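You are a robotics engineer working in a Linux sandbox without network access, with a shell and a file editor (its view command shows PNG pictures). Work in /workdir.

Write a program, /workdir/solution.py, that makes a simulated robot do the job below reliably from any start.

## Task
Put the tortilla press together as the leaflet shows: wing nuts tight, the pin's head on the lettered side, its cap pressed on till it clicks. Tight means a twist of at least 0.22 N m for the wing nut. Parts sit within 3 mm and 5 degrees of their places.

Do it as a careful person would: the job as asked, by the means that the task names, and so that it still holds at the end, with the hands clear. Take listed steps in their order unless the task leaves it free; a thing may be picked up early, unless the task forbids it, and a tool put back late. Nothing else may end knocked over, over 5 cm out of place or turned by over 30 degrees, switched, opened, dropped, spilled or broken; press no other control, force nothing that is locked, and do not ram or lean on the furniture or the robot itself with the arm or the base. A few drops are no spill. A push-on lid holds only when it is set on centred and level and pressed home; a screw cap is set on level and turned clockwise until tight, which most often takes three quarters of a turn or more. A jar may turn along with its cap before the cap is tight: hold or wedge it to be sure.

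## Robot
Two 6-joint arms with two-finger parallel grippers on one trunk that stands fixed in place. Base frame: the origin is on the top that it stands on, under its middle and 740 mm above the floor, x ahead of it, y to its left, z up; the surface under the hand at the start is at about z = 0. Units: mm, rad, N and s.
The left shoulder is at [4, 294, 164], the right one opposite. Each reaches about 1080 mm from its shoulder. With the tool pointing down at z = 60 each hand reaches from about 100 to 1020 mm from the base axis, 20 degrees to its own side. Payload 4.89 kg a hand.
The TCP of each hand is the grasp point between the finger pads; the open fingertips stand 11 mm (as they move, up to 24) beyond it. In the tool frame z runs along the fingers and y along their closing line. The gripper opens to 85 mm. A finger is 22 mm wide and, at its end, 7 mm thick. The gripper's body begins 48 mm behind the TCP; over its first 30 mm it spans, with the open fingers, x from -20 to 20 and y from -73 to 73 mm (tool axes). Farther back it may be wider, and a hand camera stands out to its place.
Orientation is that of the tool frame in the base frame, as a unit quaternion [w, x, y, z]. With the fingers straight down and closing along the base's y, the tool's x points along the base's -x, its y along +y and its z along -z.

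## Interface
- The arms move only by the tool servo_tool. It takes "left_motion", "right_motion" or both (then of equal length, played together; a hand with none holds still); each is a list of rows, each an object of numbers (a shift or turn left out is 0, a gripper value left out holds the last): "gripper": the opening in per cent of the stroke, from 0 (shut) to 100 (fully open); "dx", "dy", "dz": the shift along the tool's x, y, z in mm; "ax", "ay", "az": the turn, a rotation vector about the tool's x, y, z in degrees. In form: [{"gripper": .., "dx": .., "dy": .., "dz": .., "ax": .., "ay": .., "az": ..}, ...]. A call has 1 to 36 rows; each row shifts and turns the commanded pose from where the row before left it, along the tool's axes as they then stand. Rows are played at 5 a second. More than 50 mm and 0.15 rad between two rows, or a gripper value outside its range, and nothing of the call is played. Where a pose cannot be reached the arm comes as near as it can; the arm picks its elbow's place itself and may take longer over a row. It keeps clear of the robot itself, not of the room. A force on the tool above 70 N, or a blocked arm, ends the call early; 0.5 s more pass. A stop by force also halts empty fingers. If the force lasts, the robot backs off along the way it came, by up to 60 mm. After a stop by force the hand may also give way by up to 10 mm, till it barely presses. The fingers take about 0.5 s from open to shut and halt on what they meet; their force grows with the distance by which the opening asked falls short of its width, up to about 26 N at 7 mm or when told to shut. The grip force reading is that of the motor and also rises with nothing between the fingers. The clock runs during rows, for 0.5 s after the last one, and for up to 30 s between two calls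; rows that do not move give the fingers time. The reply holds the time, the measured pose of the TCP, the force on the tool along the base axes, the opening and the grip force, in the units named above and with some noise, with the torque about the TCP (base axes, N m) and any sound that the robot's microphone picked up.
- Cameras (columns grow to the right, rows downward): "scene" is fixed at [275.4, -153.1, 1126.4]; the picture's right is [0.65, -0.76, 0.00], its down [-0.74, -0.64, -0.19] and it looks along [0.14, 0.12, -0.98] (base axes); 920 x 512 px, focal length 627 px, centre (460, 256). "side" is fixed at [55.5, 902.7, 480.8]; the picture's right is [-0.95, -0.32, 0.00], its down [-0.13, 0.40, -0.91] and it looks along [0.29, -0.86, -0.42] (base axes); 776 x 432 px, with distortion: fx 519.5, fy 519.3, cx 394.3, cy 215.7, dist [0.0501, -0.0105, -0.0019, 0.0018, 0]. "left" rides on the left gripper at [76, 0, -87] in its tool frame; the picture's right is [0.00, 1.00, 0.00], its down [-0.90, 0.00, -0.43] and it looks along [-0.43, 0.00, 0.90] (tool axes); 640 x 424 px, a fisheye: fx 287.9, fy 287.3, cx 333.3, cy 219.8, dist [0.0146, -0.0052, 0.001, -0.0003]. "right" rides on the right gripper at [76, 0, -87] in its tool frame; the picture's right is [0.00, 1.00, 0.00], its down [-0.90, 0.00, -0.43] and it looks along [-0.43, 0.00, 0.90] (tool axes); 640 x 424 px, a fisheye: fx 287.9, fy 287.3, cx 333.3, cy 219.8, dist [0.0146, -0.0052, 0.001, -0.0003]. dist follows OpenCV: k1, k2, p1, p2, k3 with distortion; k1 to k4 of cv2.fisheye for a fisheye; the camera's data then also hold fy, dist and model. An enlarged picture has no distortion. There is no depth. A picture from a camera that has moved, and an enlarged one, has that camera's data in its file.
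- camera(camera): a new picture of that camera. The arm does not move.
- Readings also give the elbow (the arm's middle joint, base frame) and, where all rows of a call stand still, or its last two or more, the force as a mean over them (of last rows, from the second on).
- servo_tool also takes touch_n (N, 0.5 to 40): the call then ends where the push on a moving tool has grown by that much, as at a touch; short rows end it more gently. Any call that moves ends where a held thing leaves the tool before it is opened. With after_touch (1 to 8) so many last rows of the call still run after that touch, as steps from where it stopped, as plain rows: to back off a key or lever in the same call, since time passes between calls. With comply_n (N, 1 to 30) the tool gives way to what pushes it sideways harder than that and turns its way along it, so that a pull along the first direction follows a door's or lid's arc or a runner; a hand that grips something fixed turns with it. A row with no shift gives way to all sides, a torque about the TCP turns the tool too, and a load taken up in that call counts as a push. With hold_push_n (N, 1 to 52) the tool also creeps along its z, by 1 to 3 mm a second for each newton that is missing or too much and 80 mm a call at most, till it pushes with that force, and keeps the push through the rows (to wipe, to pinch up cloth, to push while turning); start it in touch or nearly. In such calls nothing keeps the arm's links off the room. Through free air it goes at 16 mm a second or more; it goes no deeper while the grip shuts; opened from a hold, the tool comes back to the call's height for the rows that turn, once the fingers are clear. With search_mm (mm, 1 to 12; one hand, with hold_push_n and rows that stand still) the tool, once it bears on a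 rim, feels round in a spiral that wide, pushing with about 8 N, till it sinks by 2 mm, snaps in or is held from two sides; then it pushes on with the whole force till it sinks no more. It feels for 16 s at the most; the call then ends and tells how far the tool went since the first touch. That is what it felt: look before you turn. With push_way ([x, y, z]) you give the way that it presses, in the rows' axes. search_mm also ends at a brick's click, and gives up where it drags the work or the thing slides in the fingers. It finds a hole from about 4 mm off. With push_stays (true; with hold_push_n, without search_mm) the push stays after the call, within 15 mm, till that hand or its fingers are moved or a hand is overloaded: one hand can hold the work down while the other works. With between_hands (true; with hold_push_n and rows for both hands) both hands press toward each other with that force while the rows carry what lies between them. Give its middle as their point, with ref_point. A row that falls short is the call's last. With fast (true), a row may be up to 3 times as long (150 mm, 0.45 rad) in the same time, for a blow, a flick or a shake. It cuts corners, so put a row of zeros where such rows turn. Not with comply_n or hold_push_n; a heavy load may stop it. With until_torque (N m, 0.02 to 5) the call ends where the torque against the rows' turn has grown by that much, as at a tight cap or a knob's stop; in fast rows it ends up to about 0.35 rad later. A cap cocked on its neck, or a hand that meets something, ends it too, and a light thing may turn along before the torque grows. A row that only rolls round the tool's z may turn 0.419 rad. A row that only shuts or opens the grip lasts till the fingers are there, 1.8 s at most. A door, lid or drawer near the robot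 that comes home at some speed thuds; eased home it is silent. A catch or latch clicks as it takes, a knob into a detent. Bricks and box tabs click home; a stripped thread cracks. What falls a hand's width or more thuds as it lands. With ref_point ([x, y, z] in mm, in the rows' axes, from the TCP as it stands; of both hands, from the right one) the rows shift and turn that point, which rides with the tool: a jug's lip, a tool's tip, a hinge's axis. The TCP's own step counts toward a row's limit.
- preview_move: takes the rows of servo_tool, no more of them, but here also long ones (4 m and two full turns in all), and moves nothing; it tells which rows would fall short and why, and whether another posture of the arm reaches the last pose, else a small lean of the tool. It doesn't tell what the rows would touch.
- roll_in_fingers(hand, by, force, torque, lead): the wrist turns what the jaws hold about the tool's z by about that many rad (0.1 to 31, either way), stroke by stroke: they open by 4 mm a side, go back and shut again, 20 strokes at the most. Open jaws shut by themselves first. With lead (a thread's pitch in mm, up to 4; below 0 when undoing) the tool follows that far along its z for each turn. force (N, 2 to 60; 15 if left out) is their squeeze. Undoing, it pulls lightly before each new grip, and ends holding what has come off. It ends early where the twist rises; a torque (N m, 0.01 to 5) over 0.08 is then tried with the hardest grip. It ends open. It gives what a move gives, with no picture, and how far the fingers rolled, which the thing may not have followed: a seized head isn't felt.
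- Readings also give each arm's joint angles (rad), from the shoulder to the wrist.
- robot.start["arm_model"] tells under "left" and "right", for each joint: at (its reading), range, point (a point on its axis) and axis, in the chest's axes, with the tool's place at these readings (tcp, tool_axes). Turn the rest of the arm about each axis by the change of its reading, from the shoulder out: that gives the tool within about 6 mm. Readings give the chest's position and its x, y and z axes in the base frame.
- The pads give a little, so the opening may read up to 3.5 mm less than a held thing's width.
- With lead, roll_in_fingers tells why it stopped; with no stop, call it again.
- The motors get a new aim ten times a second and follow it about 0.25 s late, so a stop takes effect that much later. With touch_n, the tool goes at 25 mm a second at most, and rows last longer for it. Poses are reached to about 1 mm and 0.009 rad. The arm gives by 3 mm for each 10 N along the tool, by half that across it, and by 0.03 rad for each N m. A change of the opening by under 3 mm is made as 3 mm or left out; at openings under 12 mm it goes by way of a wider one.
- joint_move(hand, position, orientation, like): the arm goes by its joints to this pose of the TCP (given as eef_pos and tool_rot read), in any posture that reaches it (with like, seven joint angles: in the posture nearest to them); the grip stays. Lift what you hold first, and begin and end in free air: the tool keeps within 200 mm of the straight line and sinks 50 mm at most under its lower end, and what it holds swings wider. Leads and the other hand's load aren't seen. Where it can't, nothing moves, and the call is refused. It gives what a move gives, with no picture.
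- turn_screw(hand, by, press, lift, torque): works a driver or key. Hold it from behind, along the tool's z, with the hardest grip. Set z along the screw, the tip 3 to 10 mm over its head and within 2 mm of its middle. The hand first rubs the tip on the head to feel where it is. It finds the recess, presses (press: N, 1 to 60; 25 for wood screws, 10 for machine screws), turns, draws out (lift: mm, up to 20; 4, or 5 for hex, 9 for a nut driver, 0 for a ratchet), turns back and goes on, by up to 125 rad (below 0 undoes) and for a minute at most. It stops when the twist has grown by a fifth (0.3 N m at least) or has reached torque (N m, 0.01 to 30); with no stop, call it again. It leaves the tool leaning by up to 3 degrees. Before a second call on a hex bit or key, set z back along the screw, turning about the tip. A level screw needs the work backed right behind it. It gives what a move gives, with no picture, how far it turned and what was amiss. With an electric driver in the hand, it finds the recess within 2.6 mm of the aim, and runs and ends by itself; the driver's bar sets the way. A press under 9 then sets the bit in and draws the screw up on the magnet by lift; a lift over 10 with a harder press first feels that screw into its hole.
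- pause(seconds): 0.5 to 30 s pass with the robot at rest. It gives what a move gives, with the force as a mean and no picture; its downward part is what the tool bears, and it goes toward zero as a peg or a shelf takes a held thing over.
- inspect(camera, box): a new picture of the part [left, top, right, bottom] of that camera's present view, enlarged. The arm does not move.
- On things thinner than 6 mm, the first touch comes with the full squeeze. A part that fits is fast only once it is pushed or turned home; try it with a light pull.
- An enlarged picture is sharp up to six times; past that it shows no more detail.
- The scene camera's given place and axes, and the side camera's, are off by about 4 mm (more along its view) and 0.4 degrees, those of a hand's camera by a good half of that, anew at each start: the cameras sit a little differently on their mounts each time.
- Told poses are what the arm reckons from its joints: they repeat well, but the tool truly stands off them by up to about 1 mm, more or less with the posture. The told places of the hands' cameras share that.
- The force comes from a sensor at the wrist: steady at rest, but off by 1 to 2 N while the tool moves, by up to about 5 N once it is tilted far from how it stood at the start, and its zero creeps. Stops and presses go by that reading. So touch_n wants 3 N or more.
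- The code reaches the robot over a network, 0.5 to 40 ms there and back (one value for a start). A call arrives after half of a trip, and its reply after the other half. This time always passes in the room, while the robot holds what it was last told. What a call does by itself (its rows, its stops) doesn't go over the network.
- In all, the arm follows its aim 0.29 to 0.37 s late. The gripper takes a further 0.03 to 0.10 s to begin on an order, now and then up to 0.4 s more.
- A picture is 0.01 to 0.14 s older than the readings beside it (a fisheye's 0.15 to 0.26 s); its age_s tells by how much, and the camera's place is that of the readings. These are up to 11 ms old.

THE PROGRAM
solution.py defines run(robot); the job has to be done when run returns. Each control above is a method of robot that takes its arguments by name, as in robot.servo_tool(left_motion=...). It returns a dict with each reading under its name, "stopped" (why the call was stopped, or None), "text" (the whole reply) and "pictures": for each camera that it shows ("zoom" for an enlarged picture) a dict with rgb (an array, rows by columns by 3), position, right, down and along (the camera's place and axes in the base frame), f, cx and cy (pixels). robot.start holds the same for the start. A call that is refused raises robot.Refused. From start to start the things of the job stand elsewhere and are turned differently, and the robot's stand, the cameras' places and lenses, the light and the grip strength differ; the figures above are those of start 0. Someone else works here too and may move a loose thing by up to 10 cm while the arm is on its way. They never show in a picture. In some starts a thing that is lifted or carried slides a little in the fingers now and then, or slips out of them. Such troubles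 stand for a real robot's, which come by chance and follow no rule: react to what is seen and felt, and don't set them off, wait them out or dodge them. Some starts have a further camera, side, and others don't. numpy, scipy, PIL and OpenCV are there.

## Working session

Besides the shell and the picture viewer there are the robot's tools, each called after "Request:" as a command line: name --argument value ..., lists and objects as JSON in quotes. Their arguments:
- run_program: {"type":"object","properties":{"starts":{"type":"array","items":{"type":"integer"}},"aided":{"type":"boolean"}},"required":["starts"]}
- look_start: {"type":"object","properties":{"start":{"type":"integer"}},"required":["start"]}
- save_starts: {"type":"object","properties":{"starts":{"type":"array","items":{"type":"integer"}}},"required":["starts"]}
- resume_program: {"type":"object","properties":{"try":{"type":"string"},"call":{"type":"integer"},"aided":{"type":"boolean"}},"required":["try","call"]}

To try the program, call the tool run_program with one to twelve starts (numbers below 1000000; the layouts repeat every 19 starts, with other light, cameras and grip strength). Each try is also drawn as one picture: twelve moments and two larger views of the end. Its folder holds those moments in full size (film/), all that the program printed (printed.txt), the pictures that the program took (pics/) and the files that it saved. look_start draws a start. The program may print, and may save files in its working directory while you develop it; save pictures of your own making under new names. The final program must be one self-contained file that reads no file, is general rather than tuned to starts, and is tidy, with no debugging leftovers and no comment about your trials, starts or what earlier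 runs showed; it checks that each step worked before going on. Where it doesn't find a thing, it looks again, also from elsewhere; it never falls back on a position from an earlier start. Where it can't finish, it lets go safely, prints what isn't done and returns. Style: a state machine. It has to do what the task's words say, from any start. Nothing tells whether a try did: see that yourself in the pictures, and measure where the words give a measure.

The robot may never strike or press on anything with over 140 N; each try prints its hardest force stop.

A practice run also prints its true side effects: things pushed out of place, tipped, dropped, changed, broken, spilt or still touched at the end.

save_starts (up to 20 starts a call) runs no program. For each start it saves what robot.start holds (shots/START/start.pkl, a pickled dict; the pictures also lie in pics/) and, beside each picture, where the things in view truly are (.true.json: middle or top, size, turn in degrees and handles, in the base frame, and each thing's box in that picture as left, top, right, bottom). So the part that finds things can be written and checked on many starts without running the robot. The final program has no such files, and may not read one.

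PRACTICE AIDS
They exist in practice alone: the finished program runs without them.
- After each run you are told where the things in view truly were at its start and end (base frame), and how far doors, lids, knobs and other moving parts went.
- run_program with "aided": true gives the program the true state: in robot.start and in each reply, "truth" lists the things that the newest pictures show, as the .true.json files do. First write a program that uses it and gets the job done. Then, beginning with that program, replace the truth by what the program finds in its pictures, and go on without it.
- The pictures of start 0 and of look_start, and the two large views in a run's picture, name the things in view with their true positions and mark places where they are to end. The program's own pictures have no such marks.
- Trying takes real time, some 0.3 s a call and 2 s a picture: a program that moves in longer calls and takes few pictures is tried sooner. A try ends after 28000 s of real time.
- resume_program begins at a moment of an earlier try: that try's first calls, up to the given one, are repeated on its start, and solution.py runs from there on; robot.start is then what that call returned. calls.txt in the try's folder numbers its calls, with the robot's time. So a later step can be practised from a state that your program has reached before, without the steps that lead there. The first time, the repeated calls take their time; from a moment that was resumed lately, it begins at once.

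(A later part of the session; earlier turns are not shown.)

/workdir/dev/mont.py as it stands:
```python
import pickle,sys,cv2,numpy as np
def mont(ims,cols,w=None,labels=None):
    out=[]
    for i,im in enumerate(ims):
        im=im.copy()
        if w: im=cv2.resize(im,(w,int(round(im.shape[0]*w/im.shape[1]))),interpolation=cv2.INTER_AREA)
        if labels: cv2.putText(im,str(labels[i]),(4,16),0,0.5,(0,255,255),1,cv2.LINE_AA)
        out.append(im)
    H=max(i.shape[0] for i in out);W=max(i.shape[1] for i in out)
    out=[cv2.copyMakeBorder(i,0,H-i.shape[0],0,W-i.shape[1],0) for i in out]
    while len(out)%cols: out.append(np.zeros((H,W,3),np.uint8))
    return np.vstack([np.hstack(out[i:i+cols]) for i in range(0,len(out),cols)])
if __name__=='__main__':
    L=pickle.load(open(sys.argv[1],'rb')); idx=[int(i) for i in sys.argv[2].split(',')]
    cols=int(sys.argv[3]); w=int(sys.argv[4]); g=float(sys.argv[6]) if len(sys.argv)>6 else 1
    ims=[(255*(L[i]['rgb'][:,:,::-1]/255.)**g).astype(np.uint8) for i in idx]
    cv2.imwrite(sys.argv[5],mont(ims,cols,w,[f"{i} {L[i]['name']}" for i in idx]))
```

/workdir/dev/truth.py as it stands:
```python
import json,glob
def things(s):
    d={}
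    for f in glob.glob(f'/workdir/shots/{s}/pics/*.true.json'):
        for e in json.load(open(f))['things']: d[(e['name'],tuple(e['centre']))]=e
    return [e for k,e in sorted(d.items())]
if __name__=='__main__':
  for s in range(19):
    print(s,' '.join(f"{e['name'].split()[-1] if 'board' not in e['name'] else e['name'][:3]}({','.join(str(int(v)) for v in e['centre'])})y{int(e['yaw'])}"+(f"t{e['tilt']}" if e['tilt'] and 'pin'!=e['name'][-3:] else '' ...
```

```bash
cd /workdir; cat src/d_kin.py src/f_arm.py src/g_eyes.py
```

```text
# ---------------------------------------------------------------- arm model

class Linkage:
    """Joint angles and tool poses of one arm, in the elbow-up posture that it starts in."""

    def __init__(self, model, chest):
        points = np.array(model["point"]) + chest
        axes = np.array(model["axis"])
        self.foot = points[0]
        self.sense = np.sign(axes[0, 2])
        self.limits = np.delete(model["range"], 2, 0)
        self.shoulder_offset = (points[1] - self.foot) @ axes[1]
        self.wrist_offset = (points[6] - self.foot) @ axes[1]
        self.upper, self.fore = (np.linalg.norm(np.cross(points[b] - points[a], axes[1]))
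                                 for a, b in ((1, 3), (3, 4)))
        self.wrist = (points[6] - points[5]) @ axes[5] * -self.sense
        self.tool = (points[5] - chest - model["tcp"]) @ -np.array(model["tool_axes"][2])

    def chain(self, joints):
        """Sideways axis, elbow, end of the forearm, wrist and tool pose."""
        swing, lift, bend, pitch, lean, roll = joints
        ahead = np.array([np.cos(swing), self.sense * np.sin(swing), 0])
        side = np.cross(Z, ahead)
        elbow = self.foot + self.upper * (np.sin(lift) * ahead + np.cos(lift) * Z)
        end = elbow + self.fore * (np.sin(lift + bend) * ahead + np.cos(lift + bend) * Z)
        slope = lift + bend - pitch
        link = np.cos(slope) * ahead - np.sin(slope) * Z
        across = np.cross(link, side)
        tool_z = self.sense * np.cos(lean) * side - np.sin(lean) * across
        spin = self.sense * roll
        tool_x = -np.cos(spin) * link + np.sin(spin) * np.cross(link, tool_z)
        wrist = end + self.wrist_offset * side + self.wrist * link
        axes = np.column_stack([tool_x, np.cross(tool_z, tool_x), tool_z])
        return side, elbow, end, wrist, frame(wrist + self.tool * tool_z, axes)

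    def solve(self, pose):
        """Joint angles for a tool pose, or None where it is out of reach."""
        tool_x, tool_z = pose[:3, 0], pose[:3, 2]
        wrist = pose[:3, 3] - self.tool * tool_z - self.foot
        radius = np.hypot(*wrist[:2])
        if radius < abs(self.wrist_offset) + 25:
            return None
        swing = np.arctan2(wrist[1], wrist[0]) - np.arcsin(self.wrist_offset / radius)
        ahead = np.array([np.cos(swing), np.sin(swing), 0])
        side = np.array([-ahead[1], ahead[0], 0])
        link = unit(np.cross(tool_z, side))
        end = wrist - self.wrist * link
        out, up = end @ ahead, end[2]
        cosine = (out ** 2 + up ** 2 - self.upper ** 2 - self.fore ** 2) / (2 * self.upper * self.fore)
        if not -0.915 < cosine < 0.97 or abs(tool_z @ side) > 0.94:
            return None
        bend = np.arccos(cosine)
        lift = np.arctan2(out, up) - np.arctan2(self.fore * np.sin(bend), self.upper + self.fore * cosine)
        pitch = lift + bend - np.arctan2(-link[2], link @ ahead)
        spin = np.arctan2(tool_x @ np.cross(link, tool_z), -tool_x @ link)
        joints = np.array([self.sense * swing, lift, bend, pitch,
                           np.arccos(self.sense * tool_z @ side), self.sense * spin])
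        inside = (joints > self.limits[:, 0] + 0.04) & (joints < self.limits[:, 1] - 0.04)
        return joints if inside.all() else None

    def capsules(self, joints):
        """The links from the foot to the flange, as rows of two end points and a radius."""
        side, elbow, end, wrist, tool = self.chain(joints)
        inward = side * np.sign(self.shoulder_offset)
        knee = end + self.wrist_offset * side
        links = [(self.foot * (1, 1, 0.3), self.foot, 68), (self.foot, self.foot + 150 * inward, 64),
                 (self.foot + 138 * inward, elbow + 138 * inward, 52), (elbow + 150 * inward, elbow + 12 * inward, 62),
                 (elbow + 7 * inward, end + 7 * inward, 46), (end, knee, 46),
                 (knee + 0.15 * (knee - wrist), wrist, 44), (wrist - 15 * tool[:3, 2], wrist + 110 * tool[:3, 2], 42)]
        return np.array([np.r_[a, b, radius] for a, b, radius in links]), tool


def beads(capsules):
    """Balls that fill the capsules: rows of a middle and a radius."""
    share = np.linspace(0, 1, 8)[:, None, None]
    middles = capsules[:, :3] + share * (capsules[:, 3:6] - capsules[:, :3])
    return np.column_stack([middles.reshape(-1, 3), np.tile(capsules[:, 6], len(share))])


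def separation(balls, capsules):
    """The least distance between any ball and any capsule."""
    start, line = capsules[:, :3], capsules[:, 3:6] - capsules[:, :3]
    offsets = balls[:, None, :3] - start
    share = np.clip(np.sum(offsets * line, 2) / np.sum(line * line, 1), 0, 1)
    return float((np.linalg.norm(offsets - share[..., None] * line, axis=2) - balls[:, 3:] - capsules[:, 6]).min())


# ---------------------------------------------------------------- moving an arm

DOWN = turn(Y, 180)
ROW_LIMIT = 36
FREE_STRIDE, NEAR_STRIDE, ROW_TURN = 46.0, 14.0, 8.2
THING_MARGIN, WALL_MARGIN, OWN_MARGIN, PARTNER_MARGIN = 14.0, 4.0, 21.0, 25.0


def upright(position, yaw=0.0, pitch=0.0):
    """A tool pose with the fingers down; at yaw 0 the camera is on the robot's side."""
    return frame(position, (turn(Z, yaw) @ DOWN @ turn(Y, pitch))[:3, :3])


def between(start, end, stride=NEAR_STRIDE, swing=ROW_TURN):
    """Evenly spaced poses along the straight way from start, up to and with the end."""
    distance, degrees = gap(start, end)
    count = max(1, int(np.ceil(max(distance / stride, degrees / swing))))
    step = untwist(inverse(start) @ end)
    return [start @ twist(step * (k + 1) / count) for k in range(count)]


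def rows_through(start, poses):
    rows = []
    for pose in poses:
        step = untwist(inverse(start) @ pose)
        rows.append(dict(zip(("dx", "dy", "dz", "ax", "ay", "az"), np.r_[step[:3], np.degrees(step[3:])].tolist())))
        start = pose
    return rows


def effort(one, two):
    """Roughly the seconds that the way between two sets of joint angles takes."""
    return float(np.linalg.norm((np.asarray(one) - two) * (2.6, 2.2, 1.8, 1.4, 1.4, 1.3)))


def carry_balls(pose, balls):
    return np.column_stack([carry(pose, balls[:, :3]), balls[:, 3]])


class Arm:
    """One arm: its readings, what it holds, and moves that keep clear of the room."""

    def __init__(self, robot, name, room):
        self.robot, self.name, self.room = robot, name, room
        self.linkage = Linkage(robot.start["arm_model"][name], np.array(robot.start["chest position"]))
        self.partner, self.load, self.hold = None, None, None
        self.mount = CAMERA_MOUNT
        self.note(robot.start)

    def note(self, reply):
        w, x, y, z = reply[f"{self.name}_tool_rot"]
        self.stand(frame(reply[f"{self.name}_eef_pos"], Rotation.from_quat([x, y, z, w]).as_matrix()))
        self.joints = np.delete(reply[f"{self.name}_joint angles"], 2)
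        self.width = float(np.clip(reply[f"{self.name}_width"], 0, STROKE))
        self.force = np.array(reply[f"{self.name}_wrist_force"])
        self.torque = np.array(reply[f"{self.name}_wrist_torque"])

    def stand(self, pose):
        self.pose = pose
        if self.load:
            self.load.pose = pose @ self.hold

    # The room that a posture leaves

    def hand(self, tool, width=None):
        """Balls round the hand and what it holds."""
        balls = hand_balls(round(self.width if width is None else width))
        if self.load:
            balls = np.vstack([balls, carry_balls(self.hold, self.load.shape.balls)])
        return carry_balls(tool, balls)

    def body(self, joints=None):
        """Capsules round the whole arm."""
        capsules, tool = self.linkage.capsules(self.joints if joints is None else joints)
        hand = self.hand(tool)
        return np.vstack([capsules, np.column_stack([hand[:, :3], hand[:, :3] + 0.01, hand[:, 3]])])

    def clearance(self, postures, others=None, with_hand=True, width=None):
        """The least room, beyond the margins, at these joint angles. Others are the partner's capsules."""
        others = np.vstack([MAST, self.partner.body() if others is None else others])
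        links, hands, own = [], [], np.inf
        for joints in postures:
            capsules, tool = self.linkage.capsules(joints)
            hand = self.hand(tool, width)
            own = min(own, separation(np.vstack([beads(capsules[5:]), hand]), capsules[:3]),
                      separation(hand, capsules[4:6]) + 12)
            links.append(beads(capsules[2:]))
            hands.append(hand)
        whole = np.vstack(links + hands)
        return min(own - OWN_MARGIN, separation(whole, others) - PARTNER_MARGIN,
                   self.room.wall_distance(whole) - WALL_MARGIN,
                   self.room.thing_distance(whole if with_hand else np.vstack(links), [self.load]) - THING_MARGIN)

    def reaches(self, pose, others=None, with_hand=True, width=None):
        """The joint angles for a pose that leaves room enough, else None."""
        joints = self.linkage.solve(pose)
        if joints is not None and self.clearance([joints], others, with_hand, width) >= 0:
            return joints
        return None

    def overhead(self, pose, others=None, width=None):
        """The lowest pose straight over this one from which the arm may swing freely."""
        return next((above for above in (moved(pose, rise * Z) for rise in range(0, 241, 20))
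                     if self.reaches(above, others, width=width) is not None), None)

    # Finding a way

    def postures_between(self, start, end, fineness):
        count = max(1, int(np.ceil(effort(start, end) * fineness)))
        return [start + (end - start) * (k + 1) / count for k in range(count)]

    def waypoints(self, ends):
        """Postures to try on a way: over its ends, then all over the room."""
        for joints, rise in product(ends, (70, 150, 260)):
            yield moved(self.linkage.chain(joints)[-1], rise * Z)
        chance = np.random.default_rng(0)
        for _ in range(300):
            yield upright(chance.uniform((230, -450, 170), (560, 450, 460)), chance.uniform(-180, 180))

    def route(self, start, goal):
        """The corners of a short free way through joint space, or None."""
        least = min(0.0, self.clearance([start]) - 1)
        nodes, free = [start, goal], {}
        spare = (joints for joints in map(self.reaches, self.waypoints([start, goal])) if joints is not None)
        for extra in (0, 6, 15, 25):
            nodes += islice(spare, extra)
            costs = np.array([[effort(a, b) + 0.3 for b in nodes] for a in nodes])
            while True:
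                for (a, b), clear in free.items():
                    costs[a, b] = costs[b, a] = costs[a, b] * clear
                before = dijkstra(costs, indices=1, return_predecessors=True)[1]
                if before[0] < 0:
                    break
                way = [0]
                while way[-1] != 1:
                    way.append(before[way[-1]])
                for a, b in zip(way, way[1:]):
                    if (a, b) not in free:
                        steps = self.postures_between(nodes[a], nodes[b], 14)
                        free[a, b] = self.clearance(steps[::-5]) >= least and self.clearance(steps) >= least
                    if not free[a, b]:
                        break
                else:
                    return [nodes[k] for k in way]
        return None

    def sweep(self, corners):
        """Tool poses, a row apart, along a way through joint space."""
        poses = [self.linkage.chain(corners[0])[-1]]
        for start, end in zip(corners, corners[1:]):
            fine = [self.linkage.chain(joints)[-1] for joints in self.postures_between(start, end, 30)]
            for pose, after in zip(fine, fine[1:]):
                distance, degrees = gap(poses[-1], after)
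                if distance > FREE_STRIDE or degrees > ROW_TURN:
                    poses.append(pose)
            poses.append(fine[-1])
        return poses[1:]

    # Moving

    def call(self, rows, **options):
        reply = self.robot.servo_tool(**{f"{self.name}_motion": rows}, **options)
        self.note(reply)
        self.partner.note(reply)
        return reply

    def follow(self, poses):
        """Go through poses that lie a row apart."""
        steps = [step for start, end in zip([self.pose] + poses, poses) for step in between(start, end, 49.5, 8.5)]
        rows = rows_through(self.pose, steps) + [{}]
        for first in range(0, len(rows), ROW_LIMIT):
            reply = self.call(rows[first:first + ROW_LIMIT])
            if reply["stopped"]:
                raise Trouble(f"the {self.name} arm was stopped: {reply['stopped']}")
        if gap(self.pose, poses[-1])[0] > 9:
            raise Trouble(f"the {self.name} arm fell short")

    def glide(self, pose, stride=NEAR_STRIDE):
        self.follow(between(self.pose, pose, stride))

    def settle(self, pose, spot=(0, 0, 0), way=-Z):
        """Bring a spot of the tool closely in line with where the pose has it, coming along the way.

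        The joints stick on small steps, so each correction backs off first.
        """
        distance, degrees = gap(self.pose, pose)
        if distance > 2 or degrees > 0.7:
            self.glide(pose)
        for _ in range(4):
            miss = carry(pose, spot) - carry(self.pose, spot)
            across = miss - (miss @ way) * way
            if np.linalg.norm(across) < 0.3:
                return
            aside = moved(self.pose, -3 * unit(across) - 4 * way)
            self.follow([aside, aside, moved(self.pose, miss - 3 * way), moved(self.pose, miss)])

    def travel(self, goal):
        """Rise out of the clutter, swing over, and sink to the goal."""
        leave, enter = self.overhead(self.pose), self.overhead(goal)
        leave = self.pose if leave is None else leave
        start = self.joints if leave is self.pose else self.linkage.solve(leave)
        corners = None if enter is None else self.route(start, self.linkage.solve(enter))
        if corners is None:
            raise Trouble(f"no free way for the {self.name} arm")
        poses = between(self.pose, leave, 25) if gap(self.pose, leave)[0] > 1 else []
        poses += self.sweep(corners)[:-1] + [enter]
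        self.follow(poses + (between(enter, goal, 25) if gap(enter, goal)[0] > 1 else []))

    def open(self, width=STROKE):
        if abs(width - self.width) > 2.5:
            self.call([{"gripper": 100 * min(width, STROKE) / STROKE}, {}])

    def shut(self):
        self.call([{"gripper": 0}, {}])

    # Taking pictures

    def eye(self, tool=None):
        return (self.pose if tool is None else tool) @ self.mount

    def blockers(self):
        """What may stand between this camera and a thing."""
        return ([(None, jaws(round(self.width))[0], self.pose, 1.0)]
                + [(thing, thing.shape, thing.pose, 0.5) for thing in self.room.things])

    def picture(self, box):
        picture = self.robot.inspect(camera=self.name, box=[int(edge) for edge in box])["pictures"]["zoom"]
        self.stand(camera_pose(picture) @ inverse(CAMERA_MOUNT))
        return View(picture, self.eye(), self.blockers())

    def zoom(self, point, size):
        """An enlarged picture of what lies within the size (mm) round the point."""
        lens = self.robot.start["pictures"][self.name]
        sight = carry(inverse(self.eye()), point)
        limits = np.array(lens["rgb"].shape[1::-1])
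        half = np.clip(lens["f"] * np.arctan(size / 2 / np.linalg.norm(sight)), 54, 150)
        middle = np.clip(fisheye_pixels(lens, sight), half, limits - half)
        return self.picture(np.r_[middle - half, middle + half])


# ---------------------------------------------------------------- looking

def calibrate(arm):
    """Find how the camera truly sits on the hand, from the finger pads at two openings."""
    sights = []
    for width, spots, size in ((21.25, (0,), 66), (STROKE, (-45, 45), 58)):
        arm.open(width)
        arm.call([{}])
        pads, links = Shape(finger_pads(width), spacing=0.7), Shape(finger_links(width), spacing=9.0)
        for spot in spots:
            view = arm.zoom(carry(arm.pose, (4, spot, fingertip(width) - 22)), size)
            view.pose, view.blockers = CAMERA_MOUNT, [(None, links, frame(), 0.3)]
            sights.append((pads, view))
    arm.mount = fit_mount(sights)


def fit_mount(sights):
    fits = [refine(sights, shift(*CAMERA_MOUNT[:3, 2] * along), CAMERA_MOUNT, (3, 3, 5, 0.3, 0.3, 0.3),
                   (4, 3, 2, 1, 0.6, 0.4, 0.3), prior=frame()) for along in (0, -4, 4)]
    best = max(fits, key=lambda fit: sum(support(shape, fit, [view], slack=0.15) for shape, view in sights))
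    return inverse(best) @ CAMERA_MOUNT


def sighting(point, distance, slant, yaw, pitch=0.0):
    """The tool pose whose camera sees the point so far off and so many degrees from the tool's z."""
    spot = CAMERA_MOUNT[:3, 3] + distance * np.array([-np.sin(np.radians(slant)), 0, np.cos(np.radians(slant))])
    return upright(point, yaw, pitch) @ shift(*-spot)


def viewpoint(arm, point, distance, cost, thing=None):
    """The cheapest free pose with a clear sight of the point. The cost rates the direction to the camera."""
    options, spots = [], point + np.column_stack([circle(9, sides=4), np.full(4, 6)])
    for far, slant, yaw, pitch in product((1, 1.35), (0, 27), range(-180, 180, 30), (0, 22, -22)):
        pose = sighting(point, far * distance, slant, yaw, pitch)
        joints = arm.linkage.solve(pose)
        if joints is not None:
            options.append((cost(unit(arm.eye(pose)[:3, 3] - point)) + effort(arm.joints, joints) + 6 * far, pose))
    for _, pose in sorted(options, key=lambda option: option[0]):
        if arm.reaches(pose) is not None and not arm.room.hides(spots, arm.eye(pose)[:3, 3], thing):
            return pose
    return None
```

```bash
cd /workdir; cat src/h_find.py; cat dev/lib.py dev/harness.py dev/t6.py
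```

```text
# ---------------------------------------------------------------- finding the large things

MAP_STEP = 2.0
MAP_X, MAP_Y = np.arange(40, 700, MAP_STEP), np.arange(-700, 640, MAP_STEP)
TEAL = np.array([-0.36, 0.04])
PAPER = np.array([0.09, 0.09])
# For each: the size and middle of its top face, and the heights at which that may lie.
FACES = {
    "base": ((300, 190), (0, 0, 23), (23,)),
    "plate": ((185, 180), (-117.5, 0, 17), (27, 17)),
    "plate board": ((290, 280), (0, 0, 9), (9,)),
    "fittings board": ((220, 240), (0, 0, 9), (9,)),
    "lever": ((256, 22), (122, 0, 12), (34, 24, 29)),
}


def table_edge(picture, eye, outward, across):
    """How far the wood of the table reaches outward, in a wide picture; None where no edge shows."""
    steps = np.arange(450, 850, 4.0)
    pixels = fisheye_pixels(picture, carry(inverse(eye), steps[:, None, None] * outward + across))
    strip = cv2.remap(tones(picture["rgb"], 0.7), pixels.astype(np.float32) - 0.5, None, cv2.INTER_LINEAR)
    fall = np.convolve(np.percentile(strip[..., 1], 60, axis=1), np.repeat([-0.2, 0.2], 5), "valid")
    return float(steps[fall.argmax() + 4] + 2) if fall.max() > 0.06 else None


def on_map(view, image, height):
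    """An image of this view laid out on the table's map; zero where the view has nothing."""
    pixels = view.project(np.stack(np.broadcast_arrays(MAP_X[:, None], MAP_Y, height), -1))
    return cv2.remap(image.astype(np.float32), pixels.astype(np.float32), None, cv2.INTER_LINEAR)


def open_ground(view, room, through=()):
    """Where the view shows the table, or things of the kinds that are looked through."""
    x, y = (MAP_X[0], room.front - 12), (room.right + 12, room.right + TABLE_WIDTH - 12)
    mask = view.silhouette([box(x, y, (0, 25))], frame()) > view.robot_mask
    for thing in room.things:
        mask &= view.silhouette(thing.shape.solids[thing.kind in through:], thing.pose, 3.5) == 0
    mask[:4], mask[-4:], mask[:, :4], mask[:, -4:] = 0, 0, 0, 0
    return mask


def blend(views, images, masks, height):
    """The mean on the map of the views' images, each where its mask holds."""
    weights = [on_map(view, mask, height)[..., None] > 0.99 for view, mask in zip(views, masks)]
    total = sum(np.atleast_3d(on_map(view, image, height)) * weight
                for view, image, weight in zip(views, images, weights))
    return (total / np.maximum(sum(weights), 1)).astype(np.float32)


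def edge_lean(view, height):
    """For each cell of the map, twice the direction across its edge, as a vector that grows with the contrast."""
    image = on_map(view, view.tones, height)
    gx, gy = cv2.Sobel(image, -1, 0, 1, scale=1 / 8), cv2.Sobel(image, -1, 1, 0, scale=1 / 8)
    xx, xy, yy = (gx * gx).sum(2), (gx * gy).sum(2), (gy * gy).sum(2)
    return np.dstack([xx - yy, 2 * xy]) / (xx + yy + 0.012 ** 2)[..., None]


def rectangles(views, masks, size, height, count):
    """The likeliest places of a level rectangle at this height: (x, y, yaw), best first."""
    weights = [on_map(view, mask, height)[..., None] > 0.99 for view, mask in zip(views, masks)]
    lean = sum(edge_lean(view, height) * weight for view, weight in zip(views, weights)) / np.maximum(sum(weights), 1)
    lean = cv2.GaussianBlur(lean.astype(np.float32), (0, 0), 0.8)
    cells = np.array(lean.shape[:2])
    length, width = (round(edge / MAP_STEP / 2) for edge in size)
    found = []
    for yaw in np.arange(0, 180, 2.0):
        axes = turn(Z, yaw)[:2, :2]
        extent = (np.abs(axes.T) @ cells).astype(int)
        origin = cells / 2 - axes @ extent / 2
        turned = cv2.warpAffine(lean @ turn(Z, 2 * yaw)[:2, 0].astype(np.float32),
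                                np.column_stack([axes[::-1, ::-1], origin[::-1]]), tuple(extent[::-1]),
                                flags=cv2.INTER_LINEAR | cv2.WARP_INVERSE_MAP)
        ends = cv2.blur(np.maximum(turned, 0), (2 * width + 1, 1))
        sides = cv2.blur(np.maximum(-turned, 0), (1, 2 * length + 1))
        score = sum(np.roll(np.sqrt(np.abs(edge)), side * step, axis) for side in SIDES
                    for edge, step, axis in ((ends, length, 0), (sides, width, 1)))
        for _ in range(3):
            best, cell = cv2.minMaxLoc(score)[1::2]
            cv2.circle(score, cell, 5, 0, -1)
            found.append((best, *((origin + axes @ cell[::-1]) * MAP_STEP + (MAP_X[0], MAP_Y[0])), yaw))
    places = []
    for _, x, y, yaw in sorted(found, reverse=True):
        if all(np.hypot(x - a, y - b) > 9 or abs((yaw - c + 90) % 180 - 90) > 5 for a, b, c in places):
            places.append((x, y, yaw))
    return places[:count]


def colour_fit(kind, pose, views):
    """How well the colours suit: the boards are teal up to their edges, and nothing else is."""
    size, middle, _ = FACES[kind]

    def teal_share(grow):
        corners = np.array([(1, 1), (-1, 1), (-1, -1), (1, -1), (1, 1)]) * (np.divide(size, 2) + grow)
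        ring = np.vstack([np.linspace(a, b, 15) for a, b in zip(corners, corners[1:])])
        seen = np.vstack([view.colours(carry(pose, lift_outline(ring, 2, 1) + middle)) for view in views])
        return np.sum(seen[:, 1] < -0.1) / (len(seen) + 1)

    return teal_share(-8) * (1 - teal_share(8)) if "board" in kind else 1 - teal_share(-7)


def fit_large(kind, pose, views, reaches=(6, 4, 2.5, 1.5), thing=None):
    shape = SHAPES[kind]
    spread = (8, 8, 0.3, 2, 0.3, 4) if kind == "lever" else (8, 8, 0.3, 0.02, 0.02, 4)
    return refine([(shape, view) for view in views], pose, pose @ shift(*shape.centre), spread, reaches, thing)


def find_flat(kind, views, room):
    """The best pose of a large thing with a flat top, and how well the pictures bear it out."""
    size, middle, heights = FACES[kind]
    masks = [open_ground(view, room, ("plate board", "fittings board")) for view in views]
    fits = []
    for height in heights:
        for x, y, yaw in rectangles(views, masks, size, height, 5):
            for flip in range(0, 360, 90 if abs(size[0] - size[1]) <= 10 else 180):
                pose = fit_large(kind, shift(x, y, height) @ turn(Z, yaw + flip) @ shift(*np.negative(middle)), views)
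                fits.append((support(SHAPES[kind], pose, views, slack=1.5) * colour_fit(kind, pose, views), pose))
    return max(fits, key=lambda fit: fit[0])


def find_leaflet(views, room):
    """The leaflet's pose from the edge where its paper meets the table, and how well that shows."""
    colours = blend(views, [view.tones[..., 1:] for view in views],
                    [open_ground(view, room, ("plate board", "fittings board")) for view in views], 3)
    teal = colours[colours[..., 0] < -0.2]
    cast = np.median(teal, 0) - TEAL if len(teal) > 500 else 0
    paper = (np.linalg.norm(colours - cast - PAPER, axis=2) < 0.1) & colours.any(2)
    paper = cv2.morphologyEx(paper.astype(np.uint8), cv2.MORPH_OPEN, np.ones((3, 3), np.uint8))
    count, labels, stats, _ = cv2.connectedComponentsWithStats(
        cv2.morphologyEx(paper, cv2.MORPH_CLOSE, np.ones((7, 7), np.uint8)))
    if count < 2:
        return 0.0, frame()
    cells = np.argwhere(labels == 1 + stats[1:, cv2.CC_STAT_AREA].argmax()) * MAP_STEP + (MAP_X[0], MAP_Y[0])
    fits = []
    for yaw in np.arange(-40, 41, 2.0):
        local = cells @ turn(Z, yaw)[:2, :2]
        foot = np.percentile(local[:, 0], 1)
        along = local[local[:, 0] < foot + 12, 1]
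        fits.append((len(along), turn(Z, yaw) @ shift(foot, np.mean(np.percentile(along, (1, 99))))))
    pose = fit_large("leaflet", max(fits, key=lambda fit: fit[0])[1], views, (12, 8, 5, 3, 2))
    return support(SHAPES["leaflet"], pose, views, slack=3), pose


# ---------------------------------------------------------------- finding the small things

WANTED = {"block": 2, "washer": 2, "nut": 2, "pin": 1, "cap": 1}
# The ways a thing may lie, as (roll, pitch, step of the yaw, range of the yaw); the usual ones first.
LIES = {
    "block": ([(0, 0, 8, 360), (90, 0, 8, 360), (-90, 0, 8, 360), (180, 0, 8, 360)],
              [(roll, pitch, 8, 360) for roll in (0, 90, -90) for pitch in (15, -15)]
              + [(roll, 0, 8, 360) for roll in (25, -25)] + [(0, 90, 12, 360), (0, -90, 12, 360)]),
    "washer": ([(0, 0, 360, 360)], [(25, 0, 45, 360), (55, 0, 30, 360)]),
    "nut": ([(0, 0, 10, 180), (114, 0, 10, 360)],
            [(roll, pitch, 12, 360) for roll, pitch in ((0, 22), (0, 50), (25, 0), (55, 0), (85, 0), (145, 0),
                                                        (180, 0), (110, 22), (110, -22), (30, 30), (-30, 30))]),
    "pin": ([(93, 0, 4, 360)], [(80, 0, 4, 360), (104, 0, 4, 360), (0, 0, 360, 360)]),
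    "cap": ([(0, 0, 360, 360), (180, 0, 360, 360), (90, 0, 15, 360)], [(35, 0, 30, 360), (65, 0, 20, 360),
                                                                      (115, 0, 20, 360), (145, 0, 30, 360)]),
}


def strange_edges(view, room):
    """The edges that no known thing accounts for, and where the view can tell."""
    mask = open_ground(view, room, FLATS)
    known = np.zeros((DIRECTIONS, *mask.shape), np.uint8)
    for thing in room.things:
        if thing.kind in FLATS:
            _, pixels, normals = view.outline(thing.shape, thing.pose, thing, blocked=False)
            for bin_, pixel in zip(direction_bins(normals), np.round(pixels).astype(int)):
                cv2.circle(known[bin_], pixel, round(5 * view.scale(thing.middle)), 1, -1)
    known = known | np.roll(known, 1, 0) | np.roll(known, -1, 0)
    contrast = (view.edges[0] * (known == 0)).max(0) * mask
    return view.strength(contrast) * contrast / (contrast + 0.03), mask


def strange_spots(views, room):
    """The map of unaccounted edges, gathered over the size of a small part."""
    edges, masks = zip(*(strange_edges(view, room) for view in views))
    return cv2.GaussianBlur(blend(views, [cv2.blur(image, (3, 3)) for image in edges], masks, 14), (0, 0), 3)


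def fit_small(kind, pose, views, reaches, thing=None, spread=(3, 3, 3, 10, 10, 10)):
    shape = SHAPES[kind]
    return refine([(shape, view) for view in views], pose, frame(carry(pose, shape.centre)), spread, reaches, thing)


def identify(kind, lies, views, point, reach, grid, thing=None, tries=5):
    """Fits of a small thing that lies within reach of the point: (support, pose), best first."""
    shape = SHAPES[kind]
    poses = [moved(turn(Z, yaw) @ turn(Y, pitch) @ turn(X, roll) @ shift(*-shape.centre), point)
             for roll, pitch, step, whole in lies for yaw in range(0, whole, step)]
    fits = [fit_small(kind, pose, views, grid * np.array([2.5, 1.8, 1.2, 0.8]), thing)
            for pose in slide(shape, poses, views, reach, thing, grid)[:tries]]
    return sorted(((support(shape, pose, views, thing, 0.45 * grid), pose) for pose in fits), key=lambda fit: -fit[0])


def redness(kind, pose, views):
    corners = SHAPES[kind].solids[0].corners
    points = carry(pose, (corners + corners.mean(0)) / 2)
    seen = np.vstack([view.colours(points) for view in views])
    return float(np.median(seen[:, 1])) if len(seen) else 0.0


def name_spot(kinds, views, room, point):
    """The kind of thing that best accounts for the edges at a point: (merit, kind, pose)."""
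    views = [view for view in views if len(view.colours(point[None]))]
    strange = [strange_edges(view, room)[0] for view in views]
    near = [view.silhouette([lathe([(24, -1), (24, 1)])], frame(point)) for view in views]
    options = []
    for kind in kinds:
        shape = SHAPES[kind]
        reach = min(shape.radius, 42)
        share, pose = identify(kind, LIES[kind][0], views, point, (reach, reach, 6), 1.6, tries=3)[0]
        inside = sum(np.sum(edges * zone * view.silhouette(shape.solids, pose, 2.5))
                     for edges, zone, view in zip(strange, near, views))
        covered = inside / (1e-6 + sum(np.sum(edges * zone) for edges, zone in zip(strange, near)))
        red = redness(kind, pose, views)
        suits = red > 0.6 if kind == "cap" else 0.15 < red < 1.0 if kind == "block" else red < 0.6
        options.append((share * covered ** 0.5 * (1 if suits else 0.4), kind, pose, share, covered, red))
    return sorted(options, key=lambda option: -option[0])
import glob,pickle,json,sys,os,time
sys.path.insert(0,'/workdir/dev')
exec(compile(''.join(open(f).read() for f in sorted(glob.glob('/workdir/src/*.py'))),'all','exec'))
from mont import mont
def start(s): return pickle.load(open(f'/workdir/shots/{s}/start.pkl','rb'))
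def campose(p):
    R=np.column_stack([p['right'],p['down'],p['along']]); u,_,v=np.linalg.svd(R); return frame(p['position'],u@v)
def draw(view,items,g=.7):
    im=np.ascontiguousarray((255*(view.rgb[:,:,::-1]/255.)**g).astype(np.uint8))
    for it in items:
        shape,pose=it[:2]; thing=it[2] if len(it)>2 else None
        for u in view.outline(shape,pose,thing)[1]: cv2.circle(im,tuple(int(v) for v in u*16),14,(0,255,0),-1,cv2.LINE_AA,4)
    return im
from truth import things
def ortho_p(p,x0=-200,x1=850,y0=-850,y1=750,res=3,z=0):
    xs=np.arange(x1,x0,-res);ys=np.arange(y1,y0,-res)
    P=np.stack(np.broadcast_arrays(xs[:,None],ys[None,:],z),-1).astype(float)
    c=carry(inverse(campose(p)),P.reshape(-1,3))
    if p.get('model','')=='fisheye' or (p.get('dist') is not None and len(p['dist'])==4):
        r=np.hypot(c[:,0],c[:,1]);th=np.arctan2(r,c[:,2]);k=p['dist']
        td=th*(1+k[0]*th**2+k[1]*th**4+k[2]*th**6+k[3]*th**8)
        u=c[:,:2]*(td/np.maximum(r,1e-9))[:,None]*(p['f'],p['fy'])+(p['cx'],p['cy'])
    else: u=c[:,:2]/np.maximum(c[:,2:],1)*p['f']+(p['cx'],p['cy'])
    u=(u-.5).reshape(len(xs),len(ys),2).astype(np.float32)
    return cv2.remap(np.ascontiguousarray(p['rgb'][:,:,::-1]),u[...,0],u[...,1],cv2.INTER_LINEAR)
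def runlog(d):
    D=pickle.load(open(f'/workdir/runs/{d}/log.pkl','rb')); D['dir']=d; return D
def png(d,call):
    return np.ascontiguousarray(cv2.imread(pngs(d)[call])[:,:,::-1])
@lru_cache(None)
def pngs(d):
    fs=sorted((f for f in glob.glob(f'/workdir/runs/{d}/pics/*.png') if not os.path.basename(f).startswith('000')),key=lambda f:int(os.path.basename(f).split('_')[0]))
    cs=[c[0] for c in runlog(d)['calls'] if c[1] in('inspect','camera')]
    return dict(zip(cs[::-1],fs[::-1]))
def unpack(d,v,width=85):
    bl=[(o if k else None,SHAPES[k] if k else jaws(v.get('width',width))[0],p,m) for o,k,p,m in v['blockers']]
    return View(dict(rgb=png(d,v['call']),f=v['f'],cx=v['c'][0],cy=v['c'][1]),v['pose'],bl)
def gam(rgb,g=.7): return np.ascontiguousarray((255*(rgb[:,:,::-1]/255.)**g).astype(np.uint8))
DATA={int(d.split('start')[1]):os.path.basename(d) for d in glob.glob('/workdir/runs/00[79]_start*')}
def surveys(d):
    D=runlog(d); out=[]; st=D['start']; Ls={h:Linkage(st['arm_model'][h],np.array(st['chest position'])) for h in('left','right')}
    for e in D['log']:
        if e['what']=='survey':
            v=unpack(d,e['view']); v.blockers=v.blockers[:1]
            r=[c[3] for c in D['calls'] if c[0]<e['view']['call'] and c[1]=='servo_tool'][-1]
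            v.capsules=np.vstack([MAST]+[Ls[h].capsules(np.delete(r[h+'_joint angles'],2))[0][:4] for h in Ls]); out.append(v)
    return out
KIND={'press base':'base','top plate':'plate','press lever':'lever','lever pin':'pin','bearing block':'block','pin cap':'cap','wing nut':'nut','press leaflet':'leaflet'}
def truths(d,kind):
    return [e for l in runlog(d)['log'] if l['what']=='truth' for e in l['things'] if KIND.get(e['name'],e['name'])==kind]
def wides(d):
    return [(dict(e['pic'],rgb=png(d,e['pic']['call'])),e['pose']) for e in runlog(d)['log'] if e['what']=='wide']


# ================================================================ DEV HARNESS
import pickle, time, traceback
class Tap:
    def __init__(s, robot):
        s.r, s.start, s.Refused, s.n, s.last, s.calls = robot, robot.start, robot.Refused, 0, robot.start, []
        s.truth = {}
        s.see(robot.start)
    def see(s, r):
        t = r.get('truth')
        if t: s.truth = t
    def __getattr__(s, name):
        f = getattr(s.r, name)
        def call(**kw):
            s.n += 1
            r = f(**kw); s.last = r; s.see(r)
            for p in r.get('pictures', {}).values(): p['call'] = s.n
            s.calls.append((s.n, name, kw, {k: v for k, v in r.items() if k != 'pictures'}))
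            return r
        return call
_view_init = View.__init__
def _vi(self, picture, *a, **k):
    _view_init(self, picture, *a, **k); self.call = picture.get('call')
View.__init__ = _vi
def shape_key(shape):
    return next((k for k, v in SHAPES.items() if v is shape), None)
def pack(view):
    return dict(call=view.call, pose=view.pose, f=view.focal, c=view.centre + .5, tool=view.blockers[0][2] if view.blockers else None,
                blockers=[(id(o), shape_key(s), p, m) for o, s, p, m in view.blockers])
LOG = []
def save(tap):
    pickle.dump(dict(log=LOG, calls=tap.calls, start={k: v for k, v in tap.start.items() if k != 'pictures'}), open('log.pkl', 'wb'))
np.set_printoptions(precision=2, suppress=True, linewidth=160)
def true_pose(e):
    kind = {'press base': 'base', 'top plate': 'plate', 'press lever': 'lever', 'lever pin': 'pin', 'bearing block': 'block', 'pin cap': 'cap',
            'wing nut': 'nut', 'press leaflet': 'leaflet'}.get(e['name'], e['name'])
    R = turn(Z, e['yaw'] + (90 if kind == 'leaflet' else 0))
    if kind == 'pin': R = R @ turn(X, -90)
    elif e['tilt'] > 30: R = R @ turn(X, e['tilt'])
    return kind, moved(R @ shift(*-SHAPES[kind].centre), e['centre'])
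def setup(robot):
    tap = Tap(robot); room = Room()
    arms = [Arm(tap, n, room) for n in ('left', 'right')]
    arms[0].partner, arms[1].partner = arms[::-1]
    return tap, room, arms
from lib import *
cv2.setNumThreads(1)
for s in map(int,sys.argv[1].split(',')):
    d=DATA[s]; V=surveys(d); out=f'{s:2d} '; room=Room(); t=time.time()
    pr,er=wides(d)[0]; room.right=-table_edge(pr,er,-Y,np.arange(200,660,8.)[:,None]*X); room.front=table_edge(pr,er,X,np.r_[-560:-240:6.][:,None]*Y)
    def add(kind,p):
        th=Thing(kind,p); room.things.append(th)
        for v in V: v.blockers.append((th,th.shape,p,.5))
    for kind in ('base','plate','plate board','fittings board','leaflet','lever'):
        q,p=find_leaflet(V,room) if kind=='leaflet' else find_flat(kind,V,room); T=truths(d,kind); c=carry(p,SHAPES[kind].centre)
        e=np.round(c-T[0]['centre']).astype(int).tolist()+[round((heading(p[:3,0])-T[0]['yaw']-90*(kind=='leaflet')+180)%360-180)] if T else [0]
        out+=f"{kind[:5]} {q:.2f} {e if max(np.abs(e))>3 else ''}| "
        add(kind,p)
    pickle.dump(([(t.kind,t.pose) for t in room.things],room.front,room.right),open(f'/tmp/room{s}.pkl','wb'))
    print(out.replace(', ',','),round(time.time()-t),flush=True)
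    m=strange_spots(V,room); cv2.imwrite(f'/tmp/spots{s}.png',np.clip(np.sqrt(m/.3)*255,0,255).astype(np.uint8)[::-1,::-1])
```

```bash
cd /workdir; cat dev/x2.py dev/fake.py dev/truth.py dev/mont.py; ls my | head -50; ls runs; cat shots/0/*scene*.true.json 2>/dev/null | head -c 3000; ls shots/0
```

```text
def run(robot):
    tap, room, arms = setup(robot)
    try: body(tap, room, arms)
    except Exception: traceback.print_exc()
    save(tap)
def body(tap, room, arms):
    L, R = arms
    T = {}
    def gather():
        for e in (tap.truth['things'] if isinstance(tap.truth, dict) else tap.truth): T[e['name'], tuple(e['centre'])] = e
    gather()
    room.things = [Thing('unseen', frame())]
    L.travel(upright((346, 420, 450))); R.travel(upright((346, -200, 450)))
    for a in arms:
        calibrate(a); 
        LOG.append(dict(what='mount', arm=a.name, mount=a.mount))
    for a, ys in ((R, (-200, 0, -380)), (L, (220, 420))):
        for y in ys:
            a.travel(upright((346, y, 450))); a.call([{}])
            LOG.append(dict(what='survey', arm=a.name, view=pack(a.picture((203, 0, 463, 258))))); gather()
            if y in (-200, 420):
                p = tap.camera(camera=a.name)['pictures'][a.name]; gather()
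                LOG.append(dict(what='wide', arm=a.name, pic={k: v for k, v in p.items() if k != 'rgb'}, pose=a.eye()))
    room.things = [Thing(*true_pose(e)) for e in T.values()]
    LOG.append(dict(what='truth', things=list(T.values())))
    b = room.first('fittings board').middle
    room.front, room.right = 690, -585 + min(0, b[1] + 250)
    todo = [t for t in room.things if t.kind in ('block', 'nut', 'cap', 'pin')] + room.all('washer')[:1]
    for t in sorted(todo, key=lambda t: t.middle[1]):
        first = Z
        for k in range(2):
            cost = (lambda d: angle(d, Z) / 3) if k == 0 else (lambda d: abs(angle(d, first) - 30) / 2)
            pose = viewpoint(R, t.middle, 170, cost, t)
            if pose is None: print('no view', t.kind, t.middle); break
            R.travel(pose); R.call([{}])
            v = R.zoom(t.middle, 2 * t.shape.radius + 36); first = unit(v.pose[:3, 3] - t.middle)
            LOG.append(dict(what='close', kind=t.kind, id=id(t), middle=t.middle, view=pack(v), truth=tap.truth))
    pose = moved(R.pose, (1.2, .7, 0))
    for d in ((1.2, .7, 0), (-.5, .4, 0), (0, -.6, 0)):
        pose = moved(R.pose, d); n = tap.n; R.settle(pose); print(tap.n - n, R.pose[:3, 3] - pose[:3, 3], end=' ')
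# kinematic stand-in for the robot: perfect motion, blank pictures
from lib import *
import lib
class Fake:
    class Refused(Exception): pass
    def __init__(s,n):
        s.start=start(n); s.start['truth']=things(n); s.st={k:v for k,v in s.start.items() if k!='pictures'}; s.t=0; s.L={}; s.P={}; s.trace=[]
        for h in('left','right'):
            s.L[h]=Linkage(s.start['arm_model'][h],np.array(s.start['chest position']))
            w,x,y,z=s.start[h+'_tool_rot']; s.P[h]=frame(s.start[h+'_eef_pos'],Rotation.from_quat([x,y,z,w]).as_matrix())
    def servo_tool(s,left_motion=None,right_motion=None,**kw):
        for h,rows in(('left',left_motion),('right',right_motion)):
            if not rows: continue
            assert len(rows)<=36
            for r in rows:
                v=np.array([r.get(k,0) for k in('dx','dy','dz','ax','ay','az')],float); v[3:]=np.radians(v[3:])
                assert np.linalg.norm(v[:3])<=50 and (np.linalg.norm(v[3:])<=.15 or (not v[:5].any() and abs(v[5])<=.419)) or abs(v[5])<=.419 and not v[3:5].any(),v
                s.P[h]=s.P[h]@twist(v)
                if 'gripper' in r: s.st[h+'_width']=r['gripper']*.85
            s.t+=.2*len(rows)+.5
            q=s.L[h].solve(s.P[h]); assert q is not None,(h,s.P[h])
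            x,y,z,w=Rotation.from_matrix(s.P[h][:3,:3]).as_quat()
            s.st.update({h+'_eef_pos':s.P[h][:3,3].tolist(),h+'_tool_rot':[w,x,y,z],h+'_joint angles':np.insert(q,2,0).tolist()})
        return dict(s.st,t=s.t,stopped=None,text='')
    def preview_move(s,**kw): return dict(text='')
    def inspect(s,camera,box):
        c=s.P[camera]@CAMERA_MOUNT
        return dict(pictures={'zoom':dict(rgb=np.zeros((64,64,3),np.uint8),position=c[:3,3],right=c[:3,0],down=c[:3,1],along=c[:3,2],f=100,cx=32,cy=32)})
    def camera(s,camera):
        p=s.inspect(camera,None)['pictures']['zoom']; return dict(pictures={camera:dict(s.start['pictures'][camera],**{k:p[k] for k in('position','right','down','along')})})
def load(*tails):
    g={}
    exec(compile(''.join(open(f).read() for f in sorted(glob.glob('/workdir/src/*.py'))+['/workdir/dev/harness.py']+list(tails)),'sol','exec'),g)
    return g
if __name__=='__main__':
    os.chdir('/tmp'); g=load('/workdir/dev/'+sys.argv[1])
    for n in sys.argv[2].split(','):
        t=time.time(); f=Fake(int(n)); g['run'](f); print('start',n,'sim',round(f.t),'cpu',round(time.time()-t,1))
import json,glob
def things(s):
    d={}
    for f in glob.glob(f'/workdir/shots/{s}/pics/*.true.json'):
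        for e in json.load(open(f))['things']: d[(e['name'],tuple(e['centre']))]=e
    return [e for k,e in sorted(d.items())]
if __name__=='__main__':
  for s in range(19):
    print(s,' '.join(f"{e['name'].split()[-1] if 'board' not in e['name'] else e['name'][:3]}({','.join(str(int(v)) for v in e['centre'])})y{int(e['yaw'])}"+(f"t{e['tilt']}" if e['tilt'] and 'pin'!=e['name'][-3:] else '') for e in things(s) if e['name']!='washer'))
import pickle,sys,cv2,numpy as np
def mont(ims,cols,w=None,labels=None):
    out=[]
    for i,im in enumerate(ims):
        im=im.copy()
        if w: im=cv2.resize(im,(w,int(round(im.shape[0]*w/im.shape[1]))),interpolation=cv2.INTER_AREA)
        if labels: cv2.putText(im,str(labels[i]),(4,16),0,0.5,(0,255,255),1,cv2.LINE_AA)
        out.append(im)
    H=max(i.shape[0] for i in out);W=max(i.shape[1] for i in out)
    out=[cv2.copyMakeBorder(i,0,H-i.shape[0],0,W-i.shape[1],0) for i in out]
    while len(out)%cols: out.append(np.zeros((H,W,3),np.uint8))
    return np.vstack([np.hstack(out[i:i+cols]) for i in range(0,len(out),cols)])
if __name__=='__main__':
    L=pickle.load(open(sys.argv[1],'rb')); idx=[int(i) for i in sys.argv[2].split(',')]
    cols=int(sys.argv[3]); w=int(sys.argv[4]); g=float(sys.argv[6]) if len(sys.argv)>6 else 1
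    ims=[(255*(L[i]['rgb'][:,:,::-1]/255.)**g).astype(np.uint8) for i in idx]
    cv2.imwrite(sys.argv[5],mont(ims,cols,w,[f"{i} {L[i]['name']}" for i in idx]))
a.png
b.png
c.png
m1.png
m2.png
sc_a.png
sc_b.png
002_start0
003_start0
004_start0
005_start0
006_start0
007_start1
007_start16
007_start3
007_start4
007_start7
007_start9
008_start9
009_start0
009_start10
009_start11
009_start12
009_start13
009_start14
009_start15
009_start18
009_start2
009_start5
009_start6
009_start8
pics
start.pkl
```

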